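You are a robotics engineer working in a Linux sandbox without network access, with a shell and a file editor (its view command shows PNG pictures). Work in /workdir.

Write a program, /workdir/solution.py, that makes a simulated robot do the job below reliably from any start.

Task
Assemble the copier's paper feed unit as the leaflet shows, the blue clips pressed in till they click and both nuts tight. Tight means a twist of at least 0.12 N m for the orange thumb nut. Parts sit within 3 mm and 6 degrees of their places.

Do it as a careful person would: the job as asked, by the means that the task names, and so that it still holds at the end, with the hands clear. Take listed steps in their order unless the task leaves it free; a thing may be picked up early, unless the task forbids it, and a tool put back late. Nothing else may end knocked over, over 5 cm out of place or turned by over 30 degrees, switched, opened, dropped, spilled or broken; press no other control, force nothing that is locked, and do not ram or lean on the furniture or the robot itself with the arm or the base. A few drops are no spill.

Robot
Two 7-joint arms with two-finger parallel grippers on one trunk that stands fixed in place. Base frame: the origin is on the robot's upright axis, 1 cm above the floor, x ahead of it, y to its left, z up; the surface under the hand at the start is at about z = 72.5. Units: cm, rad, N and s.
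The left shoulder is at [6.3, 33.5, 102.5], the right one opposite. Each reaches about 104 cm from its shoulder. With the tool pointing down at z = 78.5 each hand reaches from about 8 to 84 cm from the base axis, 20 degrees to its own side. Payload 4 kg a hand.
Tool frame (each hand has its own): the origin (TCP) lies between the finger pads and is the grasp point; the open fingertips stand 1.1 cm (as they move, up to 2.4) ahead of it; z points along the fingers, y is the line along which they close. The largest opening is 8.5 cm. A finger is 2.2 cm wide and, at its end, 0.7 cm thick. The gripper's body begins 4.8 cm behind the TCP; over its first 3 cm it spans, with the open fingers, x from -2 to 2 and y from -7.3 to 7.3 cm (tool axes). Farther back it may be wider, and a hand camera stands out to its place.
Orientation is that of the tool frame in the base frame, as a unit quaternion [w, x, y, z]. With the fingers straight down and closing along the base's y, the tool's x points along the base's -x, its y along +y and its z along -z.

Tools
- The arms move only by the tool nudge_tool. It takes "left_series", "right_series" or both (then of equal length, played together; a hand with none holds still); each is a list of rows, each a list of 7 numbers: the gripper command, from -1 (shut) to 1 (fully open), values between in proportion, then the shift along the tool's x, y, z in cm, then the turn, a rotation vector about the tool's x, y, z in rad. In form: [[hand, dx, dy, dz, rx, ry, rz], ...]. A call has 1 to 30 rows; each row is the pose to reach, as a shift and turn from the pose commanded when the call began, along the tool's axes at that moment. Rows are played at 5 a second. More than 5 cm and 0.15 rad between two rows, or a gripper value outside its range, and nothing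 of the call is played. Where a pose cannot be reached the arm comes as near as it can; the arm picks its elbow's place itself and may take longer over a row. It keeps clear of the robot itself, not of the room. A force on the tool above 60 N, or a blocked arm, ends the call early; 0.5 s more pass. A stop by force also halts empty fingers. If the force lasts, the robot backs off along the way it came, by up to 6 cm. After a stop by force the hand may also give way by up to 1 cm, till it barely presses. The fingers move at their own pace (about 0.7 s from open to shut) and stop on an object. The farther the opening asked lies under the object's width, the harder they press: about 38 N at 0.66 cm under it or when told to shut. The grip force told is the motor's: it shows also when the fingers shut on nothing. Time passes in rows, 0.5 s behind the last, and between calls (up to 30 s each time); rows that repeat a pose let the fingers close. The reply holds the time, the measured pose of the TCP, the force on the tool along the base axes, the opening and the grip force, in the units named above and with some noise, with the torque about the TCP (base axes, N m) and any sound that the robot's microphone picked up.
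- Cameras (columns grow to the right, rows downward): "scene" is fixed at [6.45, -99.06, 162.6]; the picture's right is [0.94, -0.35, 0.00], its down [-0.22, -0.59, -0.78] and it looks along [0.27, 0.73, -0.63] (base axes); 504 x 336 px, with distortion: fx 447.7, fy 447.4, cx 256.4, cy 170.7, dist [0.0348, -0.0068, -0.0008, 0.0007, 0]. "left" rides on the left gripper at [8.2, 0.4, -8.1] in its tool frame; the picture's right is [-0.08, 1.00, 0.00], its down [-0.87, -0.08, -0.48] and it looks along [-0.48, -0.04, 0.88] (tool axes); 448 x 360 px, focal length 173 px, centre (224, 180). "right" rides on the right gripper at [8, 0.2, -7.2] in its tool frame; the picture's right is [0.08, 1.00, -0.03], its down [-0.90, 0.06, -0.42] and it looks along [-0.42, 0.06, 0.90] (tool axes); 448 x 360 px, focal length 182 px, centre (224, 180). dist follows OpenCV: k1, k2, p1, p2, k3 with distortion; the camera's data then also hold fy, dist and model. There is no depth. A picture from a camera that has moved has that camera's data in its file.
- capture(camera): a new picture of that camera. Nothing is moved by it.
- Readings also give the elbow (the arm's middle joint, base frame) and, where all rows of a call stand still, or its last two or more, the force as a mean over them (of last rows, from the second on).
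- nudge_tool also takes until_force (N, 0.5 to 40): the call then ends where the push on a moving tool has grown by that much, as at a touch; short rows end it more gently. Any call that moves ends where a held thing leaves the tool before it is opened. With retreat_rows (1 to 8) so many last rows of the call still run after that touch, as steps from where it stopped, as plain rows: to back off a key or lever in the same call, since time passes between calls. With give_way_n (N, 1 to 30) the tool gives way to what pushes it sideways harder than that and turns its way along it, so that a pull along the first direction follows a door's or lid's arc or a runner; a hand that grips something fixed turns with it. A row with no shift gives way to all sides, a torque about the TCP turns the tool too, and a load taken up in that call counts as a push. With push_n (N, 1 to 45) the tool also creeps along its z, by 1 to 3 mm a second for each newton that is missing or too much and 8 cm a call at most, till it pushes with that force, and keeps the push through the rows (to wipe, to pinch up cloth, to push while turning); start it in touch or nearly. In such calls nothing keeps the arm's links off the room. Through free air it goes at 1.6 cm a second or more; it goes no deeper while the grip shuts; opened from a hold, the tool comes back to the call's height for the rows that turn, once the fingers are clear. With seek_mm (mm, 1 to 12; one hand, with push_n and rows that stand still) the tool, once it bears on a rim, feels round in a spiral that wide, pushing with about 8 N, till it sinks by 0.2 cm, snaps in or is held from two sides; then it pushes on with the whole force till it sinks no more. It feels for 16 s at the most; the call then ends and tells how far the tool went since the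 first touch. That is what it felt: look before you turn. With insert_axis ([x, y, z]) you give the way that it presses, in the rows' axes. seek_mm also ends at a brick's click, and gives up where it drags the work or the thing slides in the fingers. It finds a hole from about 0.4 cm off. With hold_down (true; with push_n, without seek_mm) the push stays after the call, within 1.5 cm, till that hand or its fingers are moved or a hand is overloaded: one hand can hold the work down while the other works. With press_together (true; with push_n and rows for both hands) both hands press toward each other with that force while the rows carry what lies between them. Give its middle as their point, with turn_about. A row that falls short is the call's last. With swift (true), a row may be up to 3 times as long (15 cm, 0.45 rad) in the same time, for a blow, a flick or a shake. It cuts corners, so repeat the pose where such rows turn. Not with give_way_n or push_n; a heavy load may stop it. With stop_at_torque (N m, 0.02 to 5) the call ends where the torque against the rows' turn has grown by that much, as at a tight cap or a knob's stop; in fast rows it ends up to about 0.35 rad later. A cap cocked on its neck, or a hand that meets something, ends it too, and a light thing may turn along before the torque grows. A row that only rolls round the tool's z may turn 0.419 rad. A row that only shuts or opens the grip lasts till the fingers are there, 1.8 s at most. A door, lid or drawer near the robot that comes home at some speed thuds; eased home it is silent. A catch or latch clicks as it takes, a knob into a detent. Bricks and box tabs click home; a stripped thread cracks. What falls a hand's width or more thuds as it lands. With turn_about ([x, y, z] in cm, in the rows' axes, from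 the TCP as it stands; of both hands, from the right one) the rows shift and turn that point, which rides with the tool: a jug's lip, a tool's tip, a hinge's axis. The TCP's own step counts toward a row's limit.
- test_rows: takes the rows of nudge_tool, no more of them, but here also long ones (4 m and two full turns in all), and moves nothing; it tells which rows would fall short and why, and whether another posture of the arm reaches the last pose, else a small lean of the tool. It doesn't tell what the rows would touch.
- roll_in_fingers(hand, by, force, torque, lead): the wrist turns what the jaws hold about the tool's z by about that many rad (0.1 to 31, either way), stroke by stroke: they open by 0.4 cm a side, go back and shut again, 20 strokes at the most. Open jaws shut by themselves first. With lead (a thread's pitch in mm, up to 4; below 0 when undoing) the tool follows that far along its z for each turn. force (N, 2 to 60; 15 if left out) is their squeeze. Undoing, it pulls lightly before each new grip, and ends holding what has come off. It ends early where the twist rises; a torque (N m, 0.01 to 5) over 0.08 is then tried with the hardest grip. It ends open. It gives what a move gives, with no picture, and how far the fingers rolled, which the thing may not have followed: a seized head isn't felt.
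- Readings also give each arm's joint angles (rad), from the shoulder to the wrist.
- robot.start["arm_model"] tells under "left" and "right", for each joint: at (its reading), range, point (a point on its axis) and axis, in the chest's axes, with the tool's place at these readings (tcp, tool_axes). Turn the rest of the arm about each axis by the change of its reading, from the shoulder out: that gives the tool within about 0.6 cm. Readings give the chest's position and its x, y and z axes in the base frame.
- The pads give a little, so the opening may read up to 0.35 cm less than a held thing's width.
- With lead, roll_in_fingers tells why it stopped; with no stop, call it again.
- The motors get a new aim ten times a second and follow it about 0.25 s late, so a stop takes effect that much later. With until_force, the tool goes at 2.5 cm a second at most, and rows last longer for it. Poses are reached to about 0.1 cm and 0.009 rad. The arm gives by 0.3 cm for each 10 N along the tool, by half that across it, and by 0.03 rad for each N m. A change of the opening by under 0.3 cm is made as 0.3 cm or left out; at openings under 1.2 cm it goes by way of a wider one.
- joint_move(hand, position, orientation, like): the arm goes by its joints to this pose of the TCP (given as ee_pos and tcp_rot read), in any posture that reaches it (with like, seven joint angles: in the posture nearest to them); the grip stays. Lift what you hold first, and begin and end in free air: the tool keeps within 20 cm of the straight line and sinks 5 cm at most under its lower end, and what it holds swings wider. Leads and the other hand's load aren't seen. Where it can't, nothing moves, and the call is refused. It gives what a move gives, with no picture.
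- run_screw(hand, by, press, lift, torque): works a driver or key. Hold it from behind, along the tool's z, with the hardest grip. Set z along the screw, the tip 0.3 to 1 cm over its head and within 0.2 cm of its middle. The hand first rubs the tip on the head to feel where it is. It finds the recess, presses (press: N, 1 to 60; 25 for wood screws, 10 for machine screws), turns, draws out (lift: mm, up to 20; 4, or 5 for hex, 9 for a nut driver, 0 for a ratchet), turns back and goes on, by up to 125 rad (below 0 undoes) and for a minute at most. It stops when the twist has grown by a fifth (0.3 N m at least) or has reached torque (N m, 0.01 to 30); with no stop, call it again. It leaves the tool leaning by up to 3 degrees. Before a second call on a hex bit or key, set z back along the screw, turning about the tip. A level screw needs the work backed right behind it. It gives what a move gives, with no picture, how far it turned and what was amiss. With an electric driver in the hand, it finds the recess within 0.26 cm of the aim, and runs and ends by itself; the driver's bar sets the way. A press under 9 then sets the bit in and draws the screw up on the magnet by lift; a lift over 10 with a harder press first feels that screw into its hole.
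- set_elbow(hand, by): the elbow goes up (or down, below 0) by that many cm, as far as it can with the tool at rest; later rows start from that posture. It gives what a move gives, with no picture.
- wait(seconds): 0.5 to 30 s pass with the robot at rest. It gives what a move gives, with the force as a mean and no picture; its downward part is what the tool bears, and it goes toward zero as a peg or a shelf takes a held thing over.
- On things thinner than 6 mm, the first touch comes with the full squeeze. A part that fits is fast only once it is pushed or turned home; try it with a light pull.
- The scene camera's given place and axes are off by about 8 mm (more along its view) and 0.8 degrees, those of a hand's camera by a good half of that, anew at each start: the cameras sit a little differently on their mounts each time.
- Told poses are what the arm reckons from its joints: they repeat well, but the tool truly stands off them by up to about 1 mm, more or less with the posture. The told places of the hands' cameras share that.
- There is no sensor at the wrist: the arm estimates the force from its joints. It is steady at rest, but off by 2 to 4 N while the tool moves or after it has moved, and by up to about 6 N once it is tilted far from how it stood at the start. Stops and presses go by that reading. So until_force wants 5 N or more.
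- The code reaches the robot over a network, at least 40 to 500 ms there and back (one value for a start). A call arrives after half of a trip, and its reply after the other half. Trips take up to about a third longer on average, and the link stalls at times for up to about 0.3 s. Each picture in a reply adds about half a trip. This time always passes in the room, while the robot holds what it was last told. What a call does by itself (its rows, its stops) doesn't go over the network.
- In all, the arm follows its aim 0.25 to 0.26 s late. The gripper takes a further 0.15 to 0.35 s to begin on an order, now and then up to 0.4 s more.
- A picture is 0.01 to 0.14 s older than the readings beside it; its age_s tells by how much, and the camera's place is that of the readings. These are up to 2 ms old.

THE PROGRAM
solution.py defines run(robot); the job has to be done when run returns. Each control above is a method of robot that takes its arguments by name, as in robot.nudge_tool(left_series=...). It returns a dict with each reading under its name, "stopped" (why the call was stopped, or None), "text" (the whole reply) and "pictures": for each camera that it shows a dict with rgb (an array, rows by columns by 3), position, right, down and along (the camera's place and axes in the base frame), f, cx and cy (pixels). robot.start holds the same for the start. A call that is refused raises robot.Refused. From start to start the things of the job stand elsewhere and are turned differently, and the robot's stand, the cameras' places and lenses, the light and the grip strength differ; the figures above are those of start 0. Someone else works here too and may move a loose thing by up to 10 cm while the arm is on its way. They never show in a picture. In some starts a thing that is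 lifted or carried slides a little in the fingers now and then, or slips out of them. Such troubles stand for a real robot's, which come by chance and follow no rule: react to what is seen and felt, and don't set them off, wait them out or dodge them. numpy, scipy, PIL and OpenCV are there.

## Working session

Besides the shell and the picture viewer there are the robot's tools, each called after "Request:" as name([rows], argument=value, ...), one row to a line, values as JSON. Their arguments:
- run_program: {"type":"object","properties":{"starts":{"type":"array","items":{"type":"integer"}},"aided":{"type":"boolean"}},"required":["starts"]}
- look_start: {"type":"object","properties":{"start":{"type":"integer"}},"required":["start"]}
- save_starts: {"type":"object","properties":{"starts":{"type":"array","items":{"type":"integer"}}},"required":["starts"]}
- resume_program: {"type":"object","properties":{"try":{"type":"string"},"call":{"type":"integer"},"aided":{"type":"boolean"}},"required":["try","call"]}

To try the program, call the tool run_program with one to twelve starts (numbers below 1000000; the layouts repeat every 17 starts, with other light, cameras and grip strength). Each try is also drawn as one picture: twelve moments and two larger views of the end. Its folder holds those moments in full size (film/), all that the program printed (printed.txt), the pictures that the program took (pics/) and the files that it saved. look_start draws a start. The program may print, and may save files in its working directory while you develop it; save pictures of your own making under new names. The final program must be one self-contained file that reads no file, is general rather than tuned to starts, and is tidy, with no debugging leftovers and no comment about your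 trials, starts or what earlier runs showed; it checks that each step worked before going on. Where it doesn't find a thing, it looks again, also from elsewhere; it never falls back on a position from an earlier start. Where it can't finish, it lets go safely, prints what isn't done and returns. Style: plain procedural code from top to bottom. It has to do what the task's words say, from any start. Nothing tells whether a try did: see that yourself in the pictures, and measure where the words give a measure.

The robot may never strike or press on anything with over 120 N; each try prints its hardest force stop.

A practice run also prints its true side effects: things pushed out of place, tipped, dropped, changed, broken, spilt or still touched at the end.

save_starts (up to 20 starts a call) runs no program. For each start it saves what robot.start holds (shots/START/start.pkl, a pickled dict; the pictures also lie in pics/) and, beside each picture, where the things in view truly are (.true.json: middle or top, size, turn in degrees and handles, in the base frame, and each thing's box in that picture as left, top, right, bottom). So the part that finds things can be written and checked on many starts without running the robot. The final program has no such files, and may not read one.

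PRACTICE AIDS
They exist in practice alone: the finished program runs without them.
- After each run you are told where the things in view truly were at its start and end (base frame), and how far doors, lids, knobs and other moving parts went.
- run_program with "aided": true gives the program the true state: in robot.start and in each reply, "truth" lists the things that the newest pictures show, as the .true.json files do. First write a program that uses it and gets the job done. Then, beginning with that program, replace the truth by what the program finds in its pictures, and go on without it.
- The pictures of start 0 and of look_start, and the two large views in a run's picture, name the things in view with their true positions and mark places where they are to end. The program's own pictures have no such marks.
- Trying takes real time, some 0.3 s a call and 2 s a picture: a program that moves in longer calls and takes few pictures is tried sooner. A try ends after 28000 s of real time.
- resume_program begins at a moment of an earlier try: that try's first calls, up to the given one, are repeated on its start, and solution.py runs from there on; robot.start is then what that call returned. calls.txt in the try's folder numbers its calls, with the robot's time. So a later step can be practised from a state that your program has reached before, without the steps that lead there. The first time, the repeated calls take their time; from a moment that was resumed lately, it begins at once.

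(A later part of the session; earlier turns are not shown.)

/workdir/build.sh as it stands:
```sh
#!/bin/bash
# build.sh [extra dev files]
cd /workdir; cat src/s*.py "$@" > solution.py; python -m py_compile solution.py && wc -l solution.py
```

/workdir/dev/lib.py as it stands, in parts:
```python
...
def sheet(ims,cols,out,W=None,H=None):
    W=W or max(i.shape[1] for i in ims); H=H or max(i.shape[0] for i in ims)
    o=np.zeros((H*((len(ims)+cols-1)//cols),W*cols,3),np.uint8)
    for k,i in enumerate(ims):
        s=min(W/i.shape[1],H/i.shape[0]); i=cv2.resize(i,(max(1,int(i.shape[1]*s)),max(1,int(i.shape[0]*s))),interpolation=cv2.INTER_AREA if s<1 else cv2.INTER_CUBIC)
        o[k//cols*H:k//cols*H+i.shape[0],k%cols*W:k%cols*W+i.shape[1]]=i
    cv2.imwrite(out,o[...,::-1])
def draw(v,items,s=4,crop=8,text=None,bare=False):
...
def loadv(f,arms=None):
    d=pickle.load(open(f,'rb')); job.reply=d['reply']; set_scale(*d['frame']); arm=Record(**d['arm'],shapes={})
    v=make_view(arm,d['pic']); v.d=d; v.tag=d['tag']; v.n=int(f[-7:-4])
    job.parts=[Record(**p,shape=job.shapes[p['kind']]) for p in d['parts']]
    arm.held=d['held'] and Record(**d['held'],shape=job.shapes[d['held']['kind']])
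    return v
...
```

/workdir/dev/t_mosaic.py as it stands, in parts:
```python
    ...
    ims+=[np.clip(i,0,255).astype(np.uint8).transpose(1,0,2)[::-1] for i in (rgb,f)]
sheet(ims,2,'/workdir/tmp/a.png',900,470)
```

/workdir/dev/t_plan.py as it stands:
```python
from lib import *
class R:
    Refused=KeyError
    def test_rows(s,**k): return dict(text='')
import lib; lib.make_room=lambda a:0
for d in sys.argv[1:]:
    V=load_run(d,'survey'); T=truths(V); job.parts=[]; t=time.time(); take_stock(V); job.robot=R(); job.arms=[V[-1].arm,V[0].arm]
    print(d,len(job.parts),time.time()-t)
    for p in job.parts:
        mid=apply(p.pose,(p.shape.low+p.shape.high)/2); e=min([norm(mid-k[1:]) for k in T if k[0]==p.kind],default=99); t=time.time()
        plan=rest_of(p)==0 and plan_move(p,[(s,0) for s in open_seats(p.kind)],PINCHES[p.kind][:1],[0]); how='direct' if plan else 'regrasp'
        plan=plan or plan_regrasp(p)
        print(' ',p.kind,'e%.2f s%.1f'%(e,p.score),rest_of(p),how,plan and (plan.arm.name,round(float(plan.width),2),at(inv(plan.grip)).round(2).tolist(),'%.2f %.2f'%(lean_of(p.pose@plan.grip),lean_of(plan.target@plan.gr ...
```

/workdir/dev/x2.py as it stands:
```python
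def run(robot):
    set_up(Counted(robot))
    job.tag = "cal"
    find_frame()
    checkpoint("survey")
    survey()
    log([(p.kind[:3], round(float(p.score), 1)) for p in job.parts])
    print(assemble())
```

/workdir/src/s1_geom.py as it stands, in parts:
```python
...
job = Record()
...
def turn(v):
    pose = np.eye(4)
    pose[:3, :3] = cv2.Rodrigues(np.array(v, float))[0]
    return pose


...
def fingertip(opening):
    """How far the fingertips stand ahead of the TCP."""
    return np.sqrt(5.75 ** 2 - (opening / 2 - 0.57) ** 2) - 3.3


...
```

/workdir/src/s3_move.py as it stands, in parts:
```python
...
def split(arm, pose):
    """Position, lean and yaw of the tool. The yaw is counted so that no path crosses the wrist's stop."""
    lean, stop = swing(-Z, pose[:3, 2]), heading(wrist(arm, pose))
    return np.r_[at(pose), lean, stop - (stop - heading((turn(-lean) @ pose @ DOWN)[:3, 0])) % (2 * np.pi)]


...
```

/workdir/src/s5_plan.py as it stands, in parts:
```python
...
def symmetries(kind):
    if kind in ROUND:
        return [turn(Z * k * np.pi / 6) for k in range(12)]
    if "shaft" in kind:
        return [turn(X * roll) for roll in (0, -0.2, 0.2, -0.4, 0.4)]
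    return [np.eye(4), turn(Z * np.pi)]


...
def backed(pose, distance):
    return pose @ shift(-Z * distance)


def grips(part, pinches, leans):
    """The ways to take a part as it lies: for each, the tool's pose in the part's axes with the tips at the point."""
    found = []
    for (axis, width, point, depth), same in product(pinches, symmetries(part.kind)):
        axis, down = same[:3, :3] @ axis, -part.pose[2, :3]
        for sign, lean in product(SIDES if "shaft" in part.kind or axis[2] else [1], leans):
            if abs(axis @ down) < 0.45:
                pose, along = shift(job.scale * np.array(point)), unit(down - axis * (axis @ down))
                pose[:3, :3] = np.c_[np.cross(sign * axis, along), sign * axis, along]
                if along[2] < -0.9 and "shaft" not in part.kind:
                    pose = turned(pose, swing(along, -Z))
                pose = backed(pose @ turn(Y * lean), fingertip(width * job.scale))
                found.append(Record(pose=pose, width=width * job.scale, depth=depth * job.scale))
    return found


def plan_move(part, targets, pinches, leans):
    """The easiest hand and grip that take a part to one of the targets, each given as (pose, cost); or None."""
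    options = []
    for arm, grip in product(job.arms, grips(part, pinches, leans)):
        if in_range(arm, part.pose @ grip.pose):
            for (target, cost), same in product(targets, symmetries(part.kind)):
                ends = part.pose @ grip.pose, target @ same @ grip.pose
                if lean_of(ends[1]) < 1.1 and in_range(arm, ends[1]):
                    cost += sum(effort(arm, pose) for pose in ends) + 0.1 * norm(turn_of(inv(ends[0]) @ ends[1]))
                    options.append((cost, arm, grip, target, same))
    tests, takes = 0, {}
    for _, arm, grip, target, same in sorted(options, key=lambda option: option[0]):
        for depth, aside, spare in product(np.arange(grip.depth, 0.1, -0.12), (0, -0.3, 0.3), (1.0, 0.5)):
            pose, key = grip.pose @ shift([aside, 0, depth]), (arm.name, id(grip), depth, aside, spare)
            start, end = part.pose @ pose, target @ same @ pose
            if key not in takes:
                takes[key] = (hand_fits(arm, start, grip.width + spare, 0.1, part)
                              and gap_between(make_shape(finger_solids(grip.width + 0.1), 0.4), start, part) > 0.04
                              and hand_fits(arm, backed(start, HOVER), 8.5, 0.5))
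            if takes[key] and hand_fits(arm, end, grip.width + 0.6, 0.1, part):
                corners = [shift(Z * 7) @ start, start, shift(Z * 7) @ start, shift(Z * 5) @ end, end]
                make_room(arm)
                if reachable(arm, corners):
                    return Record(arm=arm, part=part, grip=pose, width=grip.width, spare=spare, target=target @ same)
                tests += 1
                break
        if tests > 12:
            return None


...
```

```bash
cd /workdir && python - <<'EOF'
p='/workdir/src/s5_plan.py'; t=open(p).read()
t=t.replace("pose = backed(pose @ turn(Y * lean), fingertip(width * job.scale))","pose = backed(pose @ turn(Y * lean), fingertip(width * job.scale) + 0.35 * abs(np.sin(2 * lean)))")
t=t.replace("for (axis, width, point, depth), same in product(pinches, symmetries(part.kind)):","for (rank, (axis, width, point, depth)), same in product(enumerate(pinches), symmetries(part.kind)):")
t=t.replace("depth=depth * job.scale))","depth=depth * job.scale, cost=0.3 * rank))")
t=t.replace("cost += sum(effort","cost += grip.cost + sum(effort")
t=t.replace("product(np.arange(grip.depth, 0.1, -0.12), (0, -0.3, 0.3), (1.0, 0.5))","product(np.arange(grip.depth, 0.1, -0.07), (0, -0.3, 0.3, -0.6, 0.6), (1.0, 0.5))")
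open(p,'w').write(t)
EOF
cd dev; python t_plan.py ../runs/009_start0 | grep regr > /tmp/o1 & python t_plan.py ../runs/009_start13 ../runs/009_start8 | grep regr; wait; cat /tmp/o1; cd ..; ./build.sh dev/dbg.py dev/x2.py
```

```text
  clip e0.04 s3.4 1 regrasp ('right', 1.62, [1.2, 0.0, 1.92], '0.00 0.00') 0.6s
  clip e0.09 s2.3 1 regrasp ('right', 1.62, [0.17, 0.0, 3.1], '0.90 0.80') 0.2s
  clip e0.15 s1.7 1 regrasp ('right', 1.62, [-0.22, 0.0, 2.98], '1.00 0.68') 0.3s
  bearing e0.09 s6.4 0 regrasp None 0.3s
  clip e0.04 s3.9 1 regrasp ('right', 1.68, [-0.21, 0.0, 2.83], '1.00 0.68') 0.5s
  clip e0.04 s3.8 1 regrasp ('right', 1.68, [-0.17, 0.0, 2.89], '0.90 0.77') 0.4s
  clip e0.12 s3.2 1 regrasp ('right', 1.68, [1.22, 0.0, 1.89], '0.01 0.01') 1.7s
  clip e0.02 s3.0 1 regrasp ('right', 1.68, [-1.22, -0.0, 1.9], '0.01 0.01') 1.1s
  bearing e0.09 s7.3 2 regrasp ('right', 2.11, [-0.18, 0.0, 2.56], '0.90 0.68') 0.2s
  clip e0.10 s4.4 1 regrasp ('right', 1.7, [-0.16, 0.0, 2.89], '0.90 0.77') 0.3s
  clip e0.09 s4.0 1 regrasp ('right', 1.7, [-0.21, 0.0, 2.84], '1.00 0.67') 0.5s
  clip e0.14 s3.7 1 regrasp ('left', 1.7, [-0.17, 0.0, 2.9], '0.90 0.75') 0.3s
  clip e0.09 s3.7 1 regrasp ('right', 1.7, [-0.16, 0.0, 2.88], '0.90 0.78') 0.3s
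1254 solution.py
```

Request:
run_program(starts=[0,3], aided=true)

```text
start 0: the program ran to its end; ended at 873 s after 641 calls; force stops 0; side effects: none; picture: runs/010_start0/film.png
truly, at the start (base frame, cm): pad spring middle [42.1, 3.9, 73.7], turned 156.0 degrees; cork separation pad middle [41.3, -5.4, 74.2], turned -84.0 degrees; white bearing middle [34.9, -2.3, 74.0], turned 171.0 degrees; white bearing middle [46.3, 20.3, 74.0], turned -160.0 degrees; white bearing middle [37.6, -9.5, 74.0], turned -149.0 degrees; white bearing middle [38.2, -32.0, 74.0], turned -6.0 degrees; green pick roller shaft middle [57.8, 26.0, 75.8], turned -84.0 degrees; black transport roller shaft middle [63.5, -25.7, 75.8], turned -84.0 degrees; paper guide middle [51.1, 25.0, 74.6], turned -91.0 degrees; blue bearing clip middle [32.9, 12.5, 73.8], turned 41.0 degrees; blue bearing clip middle [38.3, 4.0, 73.8], turned 144.0 degrees; blue bearing clip middle [42.2, -34.9, 73.8], turned -105.0 degrees; orange thumb nut middle [58.5, 5.8, 73.8], turned 35.0 degrees; orange thumb nut middle [40.0, -20.9, 73.8], turned -166.0 degrees; feed unit frame middle [51.5, -0.4, 76.4], turned -84.0 degrees; feed unit job board middle [50.1, -0.6, 74.3], turned -84.0 degrees
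truly, at the end (base frame, cm): cork separation pad middle [49.3, -0.6, 75.1], turned -84.0 degrees; white bearing middle [54.8, -9.4, 76.3], turned 96.0 degrees; white bearing middle [48.3, 8.5, 76.3], turned -84.0 degrees; white bearing middle [52.9, 9.0, 76.3], turned -84.0 degrees; white bearing middle [50.2, -9.9, 76.3], turned -84.0 degrees; green pick roller shaft middle [49.3, -1.2, 76.8], turned -84.0 degrees; black transport roller shaft middle [54.0, -0.6, 76.8], turned -84.0 degrees; paper guide middle [51.1, 25.0, 74.6], turned -91.0 degrees; blue bearing clip middle [48.3, 8.5, 78.2], turned 97.0 degrees; blue bearing clip middle [50.2, -9.9, 78.2], turned -84.0 degrees; blue bearing clip middle [41.8, -12.5, 74.3], turned -90.0 degrees; orange thumb nut middle [40.1, -20.9, 73.8], turned -166.0 degrees; feed unit job board middle [50.1, -0.6, 74.3], turned -84.0 degrees; feed unit frame middle [51.6, -0.4, 76.4], turned -84.0 degrees; feed unit leaflet middle [79.7, 0.0, 85.8], turned -84.0 degrees
clip

start 3: the program ran to its end; ended at 716 s after 440 calls; force stops 0; side effects: none; picture: runs/010_start3/film.png
truly, at the start (base frame, cm): pad spring middle [49.1, -12.6, 75.4], turned 28.0 degrees; cork separation pad middle [48.9, -6.8, 75.8], turned -92.0 degrees; white bearing middle [41.0, 22.2, 75.1], turned 0.0 degrees; white bearing middle [45.4, 26.1, 75.7], turned -43.0 degrees; white bearing middle [61.6, -39.3, 75.7], turned 108.0 degrees; white bearing middle [72.8, -15.9, 75.6], turned 39.0 degrees; green pick roller shaft middle [69.7, 22.2, 77.5], turned -92.0 degrees; black transport roller shaft middle [68.1, -30.0, 77.5], turned -92.0 degrees; paper guide middle [62.4, 20.6, 76.2], turned -92.0 degrees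; blue bearing clip middle [42.0, -16.3, 75.4], turned -94.0 degrees; blue bearing clip middle [47.3, 11.1, 75.4], turned -66.0 degrees; blue bearing clip middle [45.1, -0.9, 75.4], turned -127.0 degrees; blue bearing clip middle [40.0, -25.6, 74.9], turned 178.0 degrees; orange thumb nut middle [72.3, -5.0, 75.5], turned -132.0 degrees; orange thumb nut middle [51.6, -26.0, 75.5], turned -49.0 degrees; feed unit frame middle [59.7, -3.2, 78.0], turned -92.0 degrees
truly, at the end (base frame, cm): pad spring middle [57.5, -3.0, 75.9], turned 23.0 degrees; cork separation pad middle [57.4, -3.0, 76.8], turned -91.0 degrees; white bearing middle [56.2, 2.1, 76.4], turned -100.0 degrees; white bearing middle [62.4, 6.0, 78.0], turned -92.0 degrees; white bearing middle [61.8, -12.5, 78.0], turned 88.0 degrees; white bearing middle [57.1, -12.3, 78.0], turned 89.0 degrees; green pick roller shaft middle [56.7, -3.6, 79.1], turned -87.0 degrees; black transport roller shaft middle [62.1, -3.7, 78.5], turned -92.0 degrees; paper guide middle [62.4, 20.6, 76.2], turned -92.0 degrees; blue bearing clip middle [57.1, -12.3, 79.9], turned 88.0 degrees; blue bearing clip middle [47.3, 11.1, 75.4], turned -66.0 degrees; blue bearing clip middle [45.2, -0.9, 75.4], turned -127.0 degrees; orange thumb nut middle [72.3, -5.0, 75.5], turned -132.0 degrees; feed unit job board middle [58.3, -3.1, 75.9], turned -92.0 degrees; feed unit frame middle [59.7, -3.1, 78.0], turned -92.0 degrees; feed unit leaflet middle [87.3, -5.9, 87.5], turned -91.0 degrees
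clip
```

```bash
cd /workdir; cut -c1-220 runs/010_start0/log.txt | head -90
```

```text
65 c49 == survey cpu 6
108 c104 [('gre', 12.2), ('bla', 17.4), ('gui', 33.3), ('cli', 4.3), ('cli', 3.7), ('cli', 3.6), ('cli', 3.5), ('nut', 3.9), ('nut', 3.1), ('pad', 11.3), ('bea', 6.4), ('bea', 6.3), ('bea', 6.1), ('bea', 5.4), ('spr', 3.
108 c104 == spring cpu 30
140 c111 inspect spring 36 [-5.301 -8.965  0.517] 0 2.8 0.63
140 c112 plan left fit_part 1.28 [ 0.    -0.     2.131] [42.07   3.862 75.682  0.003  0.014 -0.    -4.748] [49.19  -0.713 76.33   0.     0.    -0.    -4.608]
145 c114 hover 37 [-0.009  0.032 -0.   ] 0.71 [2.642]
151 c117 grip 1.2 1.28 [ 0.075  0.019 -0.069] [0.  0.3 1.1]
153 c120 hold 38 [-0.031 -0.036 -0.013 -0.002 -0.035 -0.   ] [0.609]
153 c120 frame [ 0.008  0.02   0.033 -0.004 -0.001  0.   ] [0.967]
155 c122 hold 39 [-0.022  0.013 -0.025  0.001 -0.127  0.   ] [0.468]
155 c122 frame [-0.015 -0.006  0.014 -0.004 -0.    -0.   ] [0.991]
155 c122 == over cpu 31
156 c123 above [ 0.034 -0.017  1.024] [-0.002 -0.002  0.001]
158 c124 lowered [ 0.024 -0.007  0.864] [1.5 0.  0.4]
164 c125 seek [ 0.064  0.133 -0.076]  stopped in row 2 (left hand): it sank and bears again, or is held from two sides; the commanded pose is now the measured one
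167 c128 after 40 [ 0.029  0.047 -0.098] 0.7 [([49.3, -0.6, 74.3], 164.0, 0), ([50.1, -0.6, 74.3], -84.0, 0)] [49.19  -0.713 74.199]
167 c128 == pad cpu 31
176 c135 inspect pad 42 [  3.962 -10.667   1.095] 0 13.2 0.72
176 c136 plan right fit_part 1.75 [-0.     0.     2.005] [41.269 -5.537 76.133  0.008 -0.021  0.    -1.466] [49.19  -0.713 77.078  0.     0.    -0.    -1.467]
181 c138 hover 43 [ 0.057 -0.007 -0.001] 0.72 [8.66]
187 c141 grip 1.73 1.75 [ 0.026 -0.104 -0.01 ] [-0.1 -0.9  0.6]
190 c144 hold 44 [-0.021  0.     0.02  -0.001 -0.035  0.005] [0.813]
190 c144 frame [0.052 0.017 0.026 0.    0.001 0.002] [0.963]
192 c146 hold 45 [0.007 0.006 0.014 0.001 0.005 0.001] [0.704]
192 c146 frame [ 0.066  0.013  0.05  -0.     0.     0.002] [0.949]
192 c146 == over cpu 32
193 c147 above [-0.012 -0.021  0.707] [-0.001  0.003 -0.   ]
195 c148 lowered [ 0.028 -0.001 -0.093] [1.  0.7 1.6]
198 c151 after 46 [0.063 0.024 0.019] 0.69 [([49.3, -0.6, 74.3], 164.0, 0), ([49.2, -0.6, 75.1], -84.0, 0), ([50.1, -0.6, 74.3], -84.0, 0)] [49.19  -0.713 75.073]
198 c151 == bearing cpu 32
204 c157 inspect bearing 48 [ 30.047 -16.571   1.02 ] 0 5.92 0.82
204 c158 plan right fit_part 1.47 [0.    0.    2.059] [ 38.13  -32.075  76.113  -0.002  -0.012   0.     -1.671] [50.15  -9.887 78.297  0.    -0.     0.    -3.037]
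207 c160 hover 49 [-0.008  0.052 -0.   ] 0.97 [6.556]
213 c163 grip 1.44 1.47 [ 0.022 -0.005  0.013] [ 0.  -1.1  0.3]
217 c166 hold 50 [ 0.004  0.002  0.047  0.003 -0.01  -0.003] [0.908]
217 c166 frame [ 0.041  0.005  0.039  0.001  0.    -0.   ] [0.877]
219 c168 hold 51 [-0.015  0.014  0.014  0.    -0.004 -0.001] [0.938]
219 c168 frame [ 0.014 -0.     0.062  0.001  0.    -0.001] [0.868]
219 c168 == over cpu 33
220 c169 above [0.013 0.029 2.512] [-0.001 -0.003 -0.001]
221 c170 lowered [0.033 0.049 2.382] [-0.4 -0.7 -1.8]
240 c171 seek [-0.007 -0.011  0.032]  None
244 c174 after 52 [-0.045 -0.017  0.049] 0.97 [([50.1, -9.8, 76.3], -85.0, 0)] [50.15  -9.887 76.238]
244 c174 == bearing cpu 33
247 c180 inspect bearing 54 [  0.154 -16.72    0.915] 0 6.22 0.82
247 c181 plan right fit_part 1.47 [-0.    -0.     2.059] [34.899 -2.378 76.009  0.007  0.002 -0.    -1.726] [54.785 -9.402 78.297 -0.     0.     0.    -3.037]
251 c183 hover 55 [ 0.043 -0.002 -0.   ] 0.91 [4.57]
256 c186 grip 1.44 1.47 [-0.027  0.032  0.028] [ 0.7 -1.5 -1. ]
261 c189 hold 56 [-0.032  0.008 -0.004 -0.001 -0.022 -0.004] [0.938]
261 c189 frame [-0.035 -0.004  0.029  0.002 -0.001 -0.003] [0.926]
263 c191 hold 57 [ 0.014  0.005 -0.011 -0.001  0.004  0.006] [0.899]
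263 c191 frame [-0.022 -0.041  0.06   0.003 -0.001 -0.003] [0.843]
263 c191 == over cpu 34
264 c192 above [0.035 0.065 2.536] [ 0.002 -0.005 -0.001]
270 c194 lowered [ 0.005  0.005 -0.004] [-0.7 -0.8  2.7]
273 c197 after 58 [-0.043 -0.057  0.043] 0.94 [([54.8, -9.4, 76.3], 96.0, 0)] [54.785 -9.402 76.238]
273 c197 == bearing cpu 34
281 c204 inspect bearing 60 [-21.091  -3.041   0.942] 0 6.16 0.79
281 c205 plan left fit_part 1.47 [-0.    -0.     2.059] [46.285 20.191 76.035 -0.001 -0.002  0.    -4.357] [48.23   8.461 78.297 -0.     0.     0.    -3.037]
285 c207 hover 61 [-0.016  0.001 -0.   ] 0.9 [5.429]
291 c210 grip 1.44 1.47 [-0.054  0.01   0.025] [0.1 0.1 1. ]
296 c213 hold 62 [-0.045 -0.022 -0.014  0.004  0.026 -0.005] [0.85]
296 c213 frame [-0.047 -0.04  -0.001 -0.001 -0.001 -0.002] [0.876]
297 c215 hold 63 [-0.014 -0.002  0.012  0.001 -0.002 -0.002] [0.85]
297 c215 frame [-0.058 -0.03  -0.017 -0.003 -0.001 -0.001] [0.842]
297 c215 == over cpu 35
298 c216 above [0.074 0.094 2.487] [0.    0.004 0.002]
304 c218 lowered [0.054 0.024 0.107] [1.  0.4 0.7]
307 c221 after 64 [-0.025 -0.064  0.071] 0.88 [([48.2, 8.5, 76.3], -84.0, 0)] [48.23   8.461 76.238]
307 c221 == bearing cpu 35
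316 c228 inspect bearing 66 [  7.589 -14.817   0.969] 0 7.54 0.87
316 c229 plan right fit_part 1.47 [0.    0.    2.059] [37.581 -9.545 76.062 -0.008  0.01   0.    -4.17 ] [52.865  8.946 78.297  0.    -0.     0.    -3.037]
319 c231 hover 67 [-0.016  0.016 -0.   ] 0.98 [5.32]
324 c234 grip 1.44 1.47 [-0.044  0.014  0.022] [ 0.   0.8 -0.6]
328 c237 hold 68 [ 0.008  0.013 -0.011  0.003 -0.006  0.003] [0.947]
328 c237 frame [-0.038 -0.045  0.007 -0.003 -0.002  0.   ] [0.936]
330 c239 hold 69 [ 0.001  0.004  0.     0.    -0.     0.004] [0.917]
330 c239 frame [-0.059 -0.045  0.024 -0.004 -0.002 -0.001] [0.942]
330 c239 == over cpu 36
331 c240 above [-0.005  0.034  2.511] [-0.001  0.     0.006]
333 c241 lowered [0.005 0.054 2.411] [ 0.6 -1.1  0.3]
338 c242 seek [-0.015  0.004  0.071]  stopped in row 2 (right hand): it sank and bears again, or is held from two sides; the commanded pose is now the measured one
341 c245 after 70 [-0.065 -0.05   0.054] 0.94 [([52.8, 9.0, 76.3], -84.0, 0)] [52.865  8.946 76.238]
341 c245 == green shaft cpu 36
351 c252 inspect green shaft 72 [-26.056   9.046   2.631] 0 9.98 0.57
351 c253 plan left fit_part 2.51 [0.423 0.    1.632] [57.88  26.004 77.305 -0.003  0.029  0.    -4.608] [49.234 -1.134 78.356  0.021  0.002 -0.    -4.608]
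355 c255 hover 73 [-0.023  0.05  -0.002] 0.67 [20.748]
361 c258 grip 2.49 2.51 [ 0.002 -0.044  0.01 ] [-0.5 -0.5  0.2]
365 c261 hold 74 [-0.025  0.001 -0.163 -0.    -0.009  0.001] [0.607]
365 c261 frame [-0.044 -0.047  0.001 -0.002 -0.001 -0.   ] [0.914]
```

```bash
cd /workdir; f(){ grep -v "== \| frame \| above " $1 | sed 's/stopped in row.*hand): //; s/; the commanded.*//; s/  */ /g; s/0\././g' | cut -c1-190; }; f runs/010_start0/log.txt | sed -n '55,140p'; tail -3 runs/010_start0/log.txt | cut -c1-200
```

```text
355 c255 hover 73 [-.023 .05 -.002] .67 [2.748]
361 c258 grip 2.49 2.51 [ .002 -.044 .01 ] [-.5 -.5 .2]
365 c261 hold 74 [-.025 .001 -.163 -. -.009 .001] [.607]
367 c263 hold 75 [-.002 .003 -.01 -.001 . -.001] [.626]
371 c265 lowered [-.031 -.008 .092] [ 1.4 -1.2 . ]
374 c268 after 76 [-.08 -.073 -.095] .68 [([49.2, -1.2, 76.8], -84.0, 9)] [49.19 -.713 76.724]
383 c275 inspect black shaft 78 [26.021 9.285 2.823] 0 16.41 .72
383 c276 plan right fit_part .78 [.967 . 1.767] [ 63.554 -26.349 77.622 -. .001 . -1.466] [53.926 -1.19 78.491 -.002 -. . -1.467]
387 c278 hover 79 [ .014 .033 -. ] .77 [2.203]
393 c281 grip .76 .78 [ .059 -.005 -.049] [ .4 -1.1 -1.6]
396 c284 hold 80 [ .04 .01 -.044 -.001 .003 .004] [.855]
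398 c286 hold 81 [-.001 .002 . -.001 -. -.002] [.798]
402 c288 lowered [.025 .025 .007] [-.9 -1.8 2.4]
406 c291 after 82 [ .028 -.05 .113] .81 [([53.9, -.6, 76.8], -84.0, 10)] [53.825 -.228 76.724]
414 c298 inspect clip 84 [-14.698 -17.151 .732] 1 3.58 .77
414 c299 plan left set_down 1.71 [-2.108 . 1.986] [34.485 13.855 75.692 -.619 .654 . -5.564] [36.127 14.104 75.952 -.758 . . -1.571]
423 c302 hover 85 [-.027 .046 -.001] .96 [4.387]
428 c305 grip 1.77 1.71 [ .02 .046 -.023] [ .3 -2.4 .4]
440 c310 hold 86 [-.055 -. .005 -.001 -.009 .002] [.623]
443 c312 down [ .04 -.01 .1 ]
453 c320 inspect clip 88 [-14.056 -14.013 1.026] 0 3.81 .66
453 c321 plan left fit_part 1.71 [. . 2.443] [36.024 12.043 76.501 .003 -.034 . -4.693] [48.23 8.461 8.545 -. -. . -4.608]
457 c323 hover 89 [-.031 -.061 -. ] .83 [3.038]
463 c326 grip 1.77 1.71 [ .002 -.007 -.029] [-.5 -1. 2.4]
466 c329 hold 90 [-.069 -. .021 -.001 -.048 .002] [.824]
467 c331 hold 91 [-.021 -. .031 -. -.004 . ] [.851]
470 c333 lowered [ .004 -.009 .584] [ 1.4 -.3 1.2]
488 c334 seek [ .094 -.099 .034] it sank and bears again, or is held from two sides
491 c335 push [ .104 -.109 -.016] clock: 491.1
left_ee_pos: [48.23, 8.39, 8.58]
left_tcp_rot: [.01, .749, -.662, .019]
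left_wrist_force: [-8.1, 7.9, 39.4]
left_mean force: [-6.98, 6.59, 33.54]
left_wrist_torque: [.4, .43, .24]
left_gripper_width: 1.77
left_gripper_force: 25.0
left_joint angles: [.265, .737, -.379, 1.705, .34, .733, .646]
left_elbow: [33.21, 26.22, 133.8]
right_ee_pos: [43.71, -49.88, 95.77]
right_tcp_rot: [.0, 1.0, .0, .0]
right_wrist_force: [.7, -.6, -1.8]
right_mean force: [.7, -.65, -1.68]
right_wrist_torque: [-.01, -.03, .01]
right_gripper_width: 1.48
right_gripper_force: .0
right_joint angles: [-.325, .339, .131, 1.749, -.049, 1.058, .473]
right_elbow: [19.09, -38.0, 142.08]
left joints allow a turn about the tool's z of: [2.967, -4.887]
chest position: [-.08, .01, 102.46]
chest axes: [[1.0, .0, .0008], [.0, 1.0, -.0001], [-.0008, .0001, 1.0]]
495 c338 after 92 [-.028 -.012 -.017] .74 [([48.2, 8.5, 78.2], 97.0, 0)] [48.23 8.461 78.102]
503 c345 inspect clip 94 [ 33.339 -12.892 .806] 1 4.78 .87
503 c346 plan right set_down 1.71 [-1.906 . 2.173] [ 41.503 -37.225 75.525 .864 -.252 . -1.831] [ 4.827 -25.236 76.139 -.543 -.543 . -.785]
508 c348 hover 95 [-.002 .046 -.001] .95 [4.708]
514 c351 grip 1.77 1.71 [.006 .038 . ] [ 2.4 -1.9 .8]
520 c353 SETBACK the right hand fell short
527 c359 SETBACK the clip is not where it was
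534 c366 inspect clip 99 [-3.88 -15.13 .761] 1 3.48 .81
537 c368 plan right set_down 1.71 [-1.911 . 2.109] [32.904 26.419 75.507 .989 -.148 . -1.702] [38.402 1.423 76.075 . -.661 . . ]
542 c370 hover 100 [ .007 .066 -. ] .92 [5.125]
547 c373 grip 1.77 1.71 [.025 .029 .017] [ .1 -2. -.8]
554 c377 hold 101 [ .035 -.013 -.019 .001 -.01 -.001] [.987]
557 c379 down [-.003 .046 .098]
573 c389 inspect clip 103 [-12.055 -9.995 .957] 0 4.02 .79
573 c390 plan left fit_part 1.71 [ . -. 2.443] [4.301 1.491 76.434 -.005 -.005 . -3.152] [52.865 8.946 8.545 . . -. -4.608]
575 c392 hover 104 [ .005 .02 -.001] .94 [2.799]
581 c395 grip 1.77 1.71 [ .024 -.058 -.027] [ .7 -.6 .9]
585 c398 hold 105 [-.011 -.001 .027 -. -.012 . ] [.75]
587 c400 hold 106 [-.001 -. .025 .001 -.045 -.001] [.853]
591 c402 lowered [-.037 .002 .499] [-1. -1. 1.3]
595 c403 seek [ .113 -.028 -.031] it sank and bears again, or is held from two sides
597 c404 push [ .113 -.038 -.081] clock: 597.4
left_ee_pos: [52.9, 8.98, 8.54]
left_tcp_rot: [.007, .741, -.672, .013]
left_wrist_force: [-11.9, 8.8, 4.6]
left_mean force: [-1.04, 7.41, 33.3]
left_wrist_torque: [.22, .17, .15]
left_gripper_width: 1.77
left_gripper_force: 24.5
left_joint angles: [.155, .84, -.524, 1.541, .48, .871, .634]
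left_elbow: [36.81, 28.8, 13.8]
right_ee_pos: [43.55, -49.98, 95.98]
right_tcp_rot: [.003, 1.0, -.003, .001]
right_wrist_force: [-.8, .3, -.4]
right_mean force: [-.77, .4, -.43]
right_wrist_torque: [-.17, -.2, -.1]
864 c634 grip 1.37 1.32 [0.059 0.009 0.003] [ 2.  -0.5  0.1]
866 c637 hold 163 [ 0.057  0.006  0.061  0.001 -0.017 -0.001] [0.795]
870 c639 down [-0.02   0.047  0.155]
```

```bash
cd /workdir; grep -h "push_n': 40" runs/010_start*/moves.txt | cut -c1-330; grep -h -i "sound\|heard\|left the\|leaves" runs/010_start*/moves.txt | grep -v "push_n': 40" | cut -c1-300 | head; grep "SETB\|seek\|lowered\|after" runs/010_start3/log.txt | sed 's/stopped in row.*hand): //; s/; the commanded.*//; s/  */ /g' | cut -c1-130 | head -32
```

```text
335 491.1 l nudge 10 {'push_n': 40} [-9.15 -2.34  7.55] F [-8.1, 7.9, 39.4] w 1.77 25.0 
404 597.4 l nudge 10 {'push_n': 40} [-9.25  2.37  7.51] F [-11.9, 8.8, 40.6] w 1.77 24.5 
449 668.0 r nudge 10 {'push_n': 40} [ 9.22 -2.27  7.5 ] F [-6.9, -7.5, 39.0] w 1.77 24.6 {'heard': 'snap'}
325 545.1 r nudge 10 {'push_n': 40} [ 9.13 -2.24  7.51] F [-10.8, -0.8, 39.1] w 1.76 24.5 {'heard': 'snap'}
334 488.4 l nudge 2 {'push_n': 10, 'seek_mm': 2} [-9.16 -2.35  7.6 ] F [1.5, -0.2, 1.0] w 1.77 24.7 {'stopped': 'stopped in row 2 (left hand): it sank and bears again, or is held from two sides; the commanded pose is now the measured one', 'the left tool went since the first touch': [0.07, -0.09, -0
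403 594.7 l nudge 2 {'push_n': 10, 'seek_mm': 2} [-9.26  2.37  7.56] F [-0.4, 1.3, 0.9] w 1.77 24.5 {'stopped': 'stopped in row 2 (left hand): it sank and bears again, or is held from two sides; the commanded pose is now the measured one', 'the left tool went since the first touch': [0.12, 0.04, -0.
183 c119 lowered [ 0.037 -0.001 -0.065] [0. 0.1 2. ]
186 c122 after 38 [ 0.04 0.003 -0.148] 0.78 [([57.4, -3.1, 75.9], 23.0, 0)] [57.353 -3.118 75.958]
215 c141 lowered [ 0.039 -0.049 -0.142] [-0.3 -0.4 1.6]
218 c144 after 44 [ 0.024 -0.008 -0.128] 0.51 [([57.4, -3.1, 75.9], 23.0, 0), ([57.4, -3.1, 76.8], -91.0, 0)] [57.353 -3.118 76.83
252 c164 lowered [ 0.018 -0.071 2.36 ] [-1.4 1.1 1. ]
269 c165 seek [ 0.568 -0.191 2.35 ] None
273 c168 after 50 [ 0.466 -0.114 2.405] 0.47 [] [57.648 6.112 77.999]
304 c188 lowered [ 0.014 -0.027 -0.015] [-1.2 2. 4.1]
308 c191 after 56 [-0.132 0.055 -0.061] 0.95 [([62.2, 6.0, 78.0], -91.0, 0)] [62.312 5.963 77.999]
340 c211 lowered [0.073 0.031 2.326] [-0.9 0.1 -0.1]
346 c212 seek [-0.127 -0.029 -0.024] it sank and bears again, or is held from two sides
349 c215 after 62 [-0.109 -0.004 -0.12 ] 0.94 [([57.0, -12.4, 78.0], 88.0, 0)] [ 57.057 -12.349 77.999]
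380 c235 lowered [0.063 0.036 0.07 ] [ 3.1 -0.9 4.3]
385 c238 after 68 [-0.033 0.01 -0.034] 0.97 [([61.7, -12.5, 78.0], 88.0, 0)] [ 61.721 -12.498 77.999]
418 c258 lowered [ 0.024 -0.09 1.656] [-1.3 1.6 1.6]
436 c259 seek [-0.106 -0.05 1.456] None
440 c262 after 74 [-0.132 -0.266 1.245] 0.3 [([56.6, -3.6, 79.1], -87.0, 4)] [57.353 -3.118 78.485]
475 c282 lowered [ 0.055 -0. -0.026] [-0.5 1.5 3.5]
478 c285 after 80 [0.093 0.038 0.003] 0.68 [([62.1, -3.7, 78.5], -92.0, 9)] [62.016 -3.267 78.485]
542 c324 lowered [ 0.046 -0.029 0.133] [-0.8 0.1 4.8]
550 c328 after 90 [ 0.114 0.034 -0.069] 1.0 [([57.1, -12.3, 79.9], 88.0, 0)] [ 57.057 -12.349 79.866]
562 c336 SETBACK the right hand fell short
577 c344 SETBACK the right hand fell short
589 c352 SETBACK the right hand fell short
602 c360 SETBACK the right hand fell short
613 c368 SETBACK the right hand fell short
624 c376 SETBACK the right hand fell short
635 c384 SETBACK the right hand fell short
646 c392 SETBACK the right hand fell short
657 c400 SETBACK the right hand fell short
670 c408 SETBACK the right hand fell short
682 c416 SETBACK the right hand fell short
```

```bash
cd /workdir; grep -h seek_mm runs/010_start*/moves.txt | sed 's/stopped in row.*one.,//; s/nudge 2 {[^}]*}//' | cut -c1-260; sed -n '/^35[1-3] /p' runs/010_start0/moves.txt | cut -c1-400; sed -n '/^33[5-6] /p;/^16[3-5] /p' runs/010_start3/moves.txt | cut -c1-400; grep "SETB\|plan" runs/010_start0/log.txt | tail -12 | cut -c1-60
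cat > dev/show.py <<'EOF'
from lib import *
# show.py [-f] [-n] run:n,n,n ...   (-f full picture, -n no overlay)
ims=[]; full='-f' in sys.argv; bare='-n' in sys.argv
for a in sys.argv[1:]:
    if a[0]=='-': continue
    d,ns=a.split(':'); r,s=d.split('_')
    for n in ns.split(','):
        v=loadv('/workdir/runs/%03d_start%s/v%03d.pkl'%(int(r),s,int(n)))
        items=[] if bare else [(v.arm.held.shape,v.tool@v.arm.in_hand)] if v.arm.held else [(p.shape,p.pose) for p in job.parts]
        im=draw(v,items,s=2 if full else 4,crop=0)
        im=im[2*110:] if full else im[4*95:4*245,4*124:4*324]
        im=im.copy(); cv2.putText(im,d+':'+n,(5,25),0,.9,(255,0,255),2); ims.append(im)
sheet(ims,2 if full else 3,'/workdir/tmp/a.png',*((760,424) if full else (520,390)))
EOF
cd dev; python show.py -n 10_3:48,49,50,72,73,90 10_0:39,45,91
```

```text
125 163.8 l  [-0.35 -2.29  3.26] F [0.2, 0.7, 0.3] w 1.2 31.8 {'stopped': ' 'the left tool went since the first touch': [0.07, 0.16, -0.96], 'stopped in row 2 (left hand)': 'it sank and bears again, or is held from two sides; the commanded pose is now the meas
171 240.2 r  [ 9.22 -2.32  5.41] F [0.8, -2.4, 5.9] w 1.44 23.6 {'the right tool went since the first touch': [-0.06, -0.01, -0.01]}
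242 338.3 r  [-9.22  2.18  5.33] F [0.7, 0.4, -0.4] w 1.44 27.1 {'stopped': ' 'the right tool went since the first touch': [-0.04, -0.08, -2.32], 'stopped in row 2 (right hand)': 'it sank and bears again, or is held from two sides; the commanded pose is now th
334 488.4 l  [-9.16 -2.35  7.6 ] F [1.5, -0.2, 1.0] w 1.77 24.7 {'stopped': ' 'the left tool went since the first touch': [0.07, -0.09, -0.55], 'heard': 'snap', 'stopped in row 2 (left hand)': 'it sank and bears again, or is held from two sides; the commanded 
403 594.7 l  [-9.26  2.37  7.56] F [-0.4, 1.3, 0.9] w 1.77 24.5 {'stopped': ' 'the left tool went since the first touch': [0.12, 0.04, -0.52], 'heard': 'snap', 'stopped in row 2 (left hand)': 'it sank and bears again, or is held from two sides; the commanded p
165 269.2 l  [-9.06 -1.87  7.87] F [-1.2, 1.6, 6.5] w 1.44 23.5 {'the left tool went since the first touch': [0.48, -0.07, 0.0]}
212 345.5 r  [ 9.24 -2.42  5.29] F [0.5, -0.7, 1.2] w 1.48 25.4 {'stopped': ' 'the right tool went since the first touch': [-0.22, -0.03, -2.32], 'stopped in row 2 (right hand)': 'it sank and bears again, or is held from two sides; the commanded pose is now th
259 435.5 l  [ 0.45 -2.48  6.67] F [-7.5, -1.2, 8.4] w 2.48 20.0 {'the left tool went since the first touch': [-0.14, 0.03, -0.17]}
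351 513.7 r nudge 2  [ 35.47 -13.75   2.5 ] F [2.4, -1.9, 0.8] w 1.77 26.5 
352 514.9 r nudge 3  [ 35.44 -13.76   5.02] F [0.4, -0.8, -0.5] w 1.77 26.5 
353 520.4 r nudge 20  [ 28.89 -13.29   6.03] F [-2.0, 0.7, -0.6] w 1.77 26.2 {'right hand out of reach, approached as far as the arm can': 'row 12 (row 12: joint 4 at its end (1 is at the shoulder); short by 0.7 cm and 0.105 rad)'}
163 249.4 l nudge 1  [-9.22 -2.47  8.11] F [-1.3, 1.3, 0.9] w 1.44 23.1 
164 251.7 l nudge 21 {'until_force': 6} [-9.16 -2.42  7.88] F [-1.4, 1.1, 1.0] w 1.44 23.6 {'stopped': "stopped in row 7 (left hand): the force on the tool changed by as much as was asked; the commanded pose now lies on the row's line, as far along as the tool got", 'stopped in row 7 (left hand)': "the force on the tool changed by as much as was asked; the commanded pose now lies on the row's line
165 269.2 l nudge 2 {'push_n': 10, 'seek_mm': 2} [-9.06 -1.87  7.87] F [-1.2, 1.6, 6.5] w 1.44 23.5 {'the left tool went since the first touch': [0.48, -0.07, 0.0]}
336 562.4 r nudge 14  [  2.53 -18.08   6.23] F [1.3, 0.5, 0.1] w 8.51 0.1 {'right hand out of reach, approached as far as the arm can': 'row 13 (row 13: joint 4 at its end (1 is at the shoulder); short by 0.6 cm and 0.087 rad)'}
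527 c359 SETBACK the clip is not where it was
537 c368 plan right set_down 1.71 [-1.911  0.     2.109] [32
573 c390 plan left fit_part 1.71 [ 0.    -0.     2.443] [40.
611 c415 plan right set_down 1.71 [-2.222  0.     2.06 ] [36
648 c436 plan right fit_part 1.71 [0.    0.    2.443] [39.54
725 c515 plan right set_down 1.32 [ 0.     1.778 -1.275] [ 4
745 c534 plan right set_down 1.32 [ 0.     1.781 -1.269] [ 4
766 c553 plan right set_down 1.32 [ 0.     1.777 -1.277] [ 4
788 c572 plan right set_down 1.32 [ 0.     1.78  -1.272] [ 4
811 c591 plan right set_down 1.32 [ 0.     1.776 -1.279] [ 4
833 c610 plan right set_down 1.32 [ 0.     1.777 -1.277] [ 4
854 c629 plan right set_down 1.32 [ 0.     1.777 -1.277] [ 4
```

View /workdir/tmp/a.png

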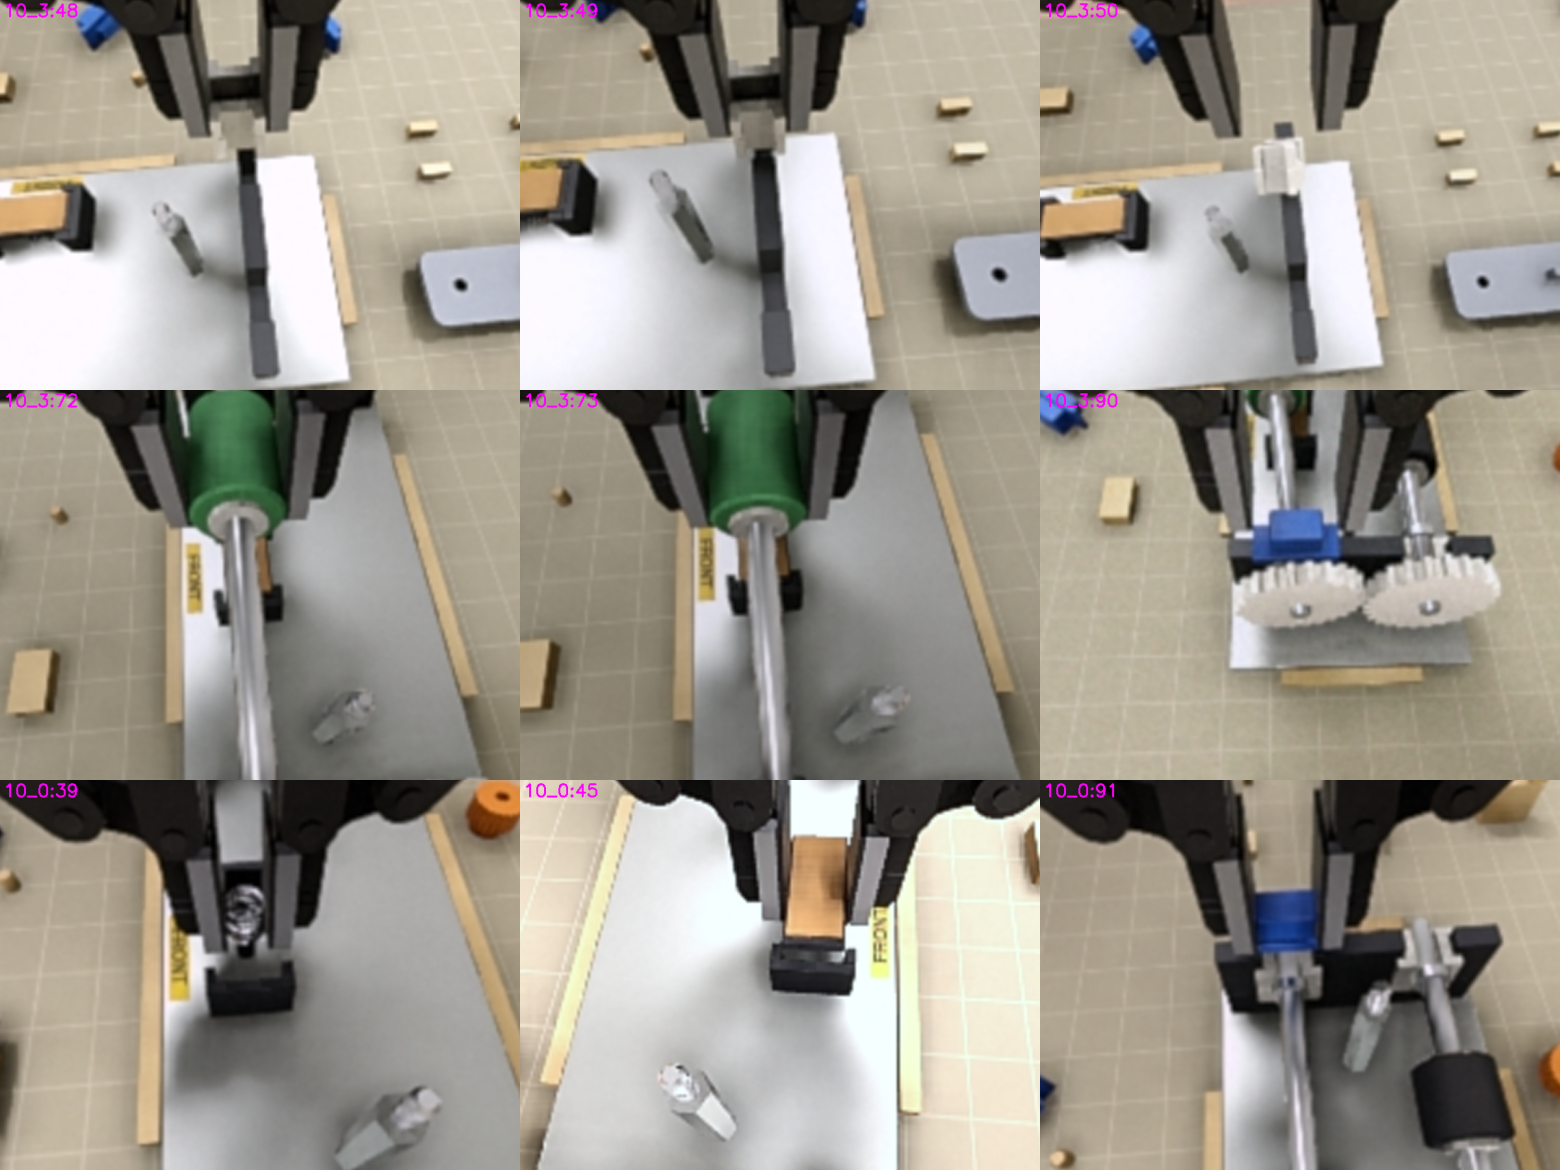

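```bash
cd /workdir; awk '$1>=668 && $1<=745 && $2 ~ /^c[0-9]/' runs/010_start0/log.txt | grep -v "frame\|clock" | cut -c1-150; sed -n '/^30[3-9] /p;/^31[0-4] /p' runs/010_start0/moves.txt | cut -c1-110; cd dev; python show.py -n 10_0:85,86,88,101,108,137
```

```text
672 c452 after 117 [ 0.08  -0.045 -0.017] 0.72 [([50.2, -9.9, 78.2], -84.0, 0)] [50.15  -9.887 78.102]
672 c452 == clip cpu 45
717 c508 == clip cpu 48
725 c514 inspect clip 137 [31.02  -9.958  1.255] 3 6.86 0.78
725 c515 plan right set_down 1.32 [ 0.     1.778 -1.275] [ 45.033 -32.364  76.468   0.003   0.     -0.     -3.139] [ 41.893 -12.556  76.434  -0.     -
727 c517 hover 138 [-0.028 -0.003 -0.   ] 0.98 [5.214]
732 c520 grip 1.37 1.32 [0.024 0.024 0.038] [-0.7  0.1  0.8]
736 c523 hold 139 [-0.005  0.015  0.031  0.002 -0.016  0.001] [0.853]
739 c525 down [-0.018 -0.042  0.049]
742 c527 == clip cpu 49
745 c533 inspect clip 141 [ 11.056 -10.985   1.303] 3 6.63 0.74
745 c534 plan right set_down 1.32 [ 0.     1.781 -1.269] [ 41.934 -12.636  76.515   0.011  -0.      0.     -3.159] [ 41.887 -12.556  76.434  -0.     -
303 424.9 l nudge 3  [-17.03 -14.29   3.88] F [0.9, -2.5, 1.2] w 2.68 0.0 
304 426.4 l nudge 4 {'until_force': 8} [-16.11 -15.49   2.68] F [1.4, -2.1, 0.4] w 2.68 0.1 
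305 428.0 l nudge 2  [-16.1  -15.48   2.69] F [0.3, -2.4, 0.4] w 1.77 26.6 
306 429.3 l nudge 3  [-16.13 -15.42   5.22] F [0.2, -4.3, 1.1] w 1.77 26.6 
307 434.2 l nudge 21  [-16.16 -14.62   5.99] F [0.8, -3.4, -0.1] w 1.77 26.3 
308 439.1 l nudge 21  [-16.12 -13.77   5.98] F [0.7, -1.0, 0.9] w 1.77 26.5 
309 440.0 l nudge 1  [-16.11 -13.81   4.91] F [-0.1, -1.1, 1.8] w 1.77 26.1 
311 441.3 l nudge 2  [-16.14 -13.8    3.38] F [1.2, -1.7, -0.1] w 1.77 26.5 
312 443.3 l nudge 8 {'until_force': 5} [-16.14 -13.73   3.01] F [0.7, -1.7, -0.6] w 1.77 26.2 {'stopped': "sto
313 444.8 l nudge 2  [-16.18 -13.81   2.99] F [1.7, -1.9, -0.9] w 2.43 0.0 
314 446.4 l nudge 5  [-18.89 -13.48   5.94] F [-0.5, -1.5, 1.3] w 2.43 0.1 
```

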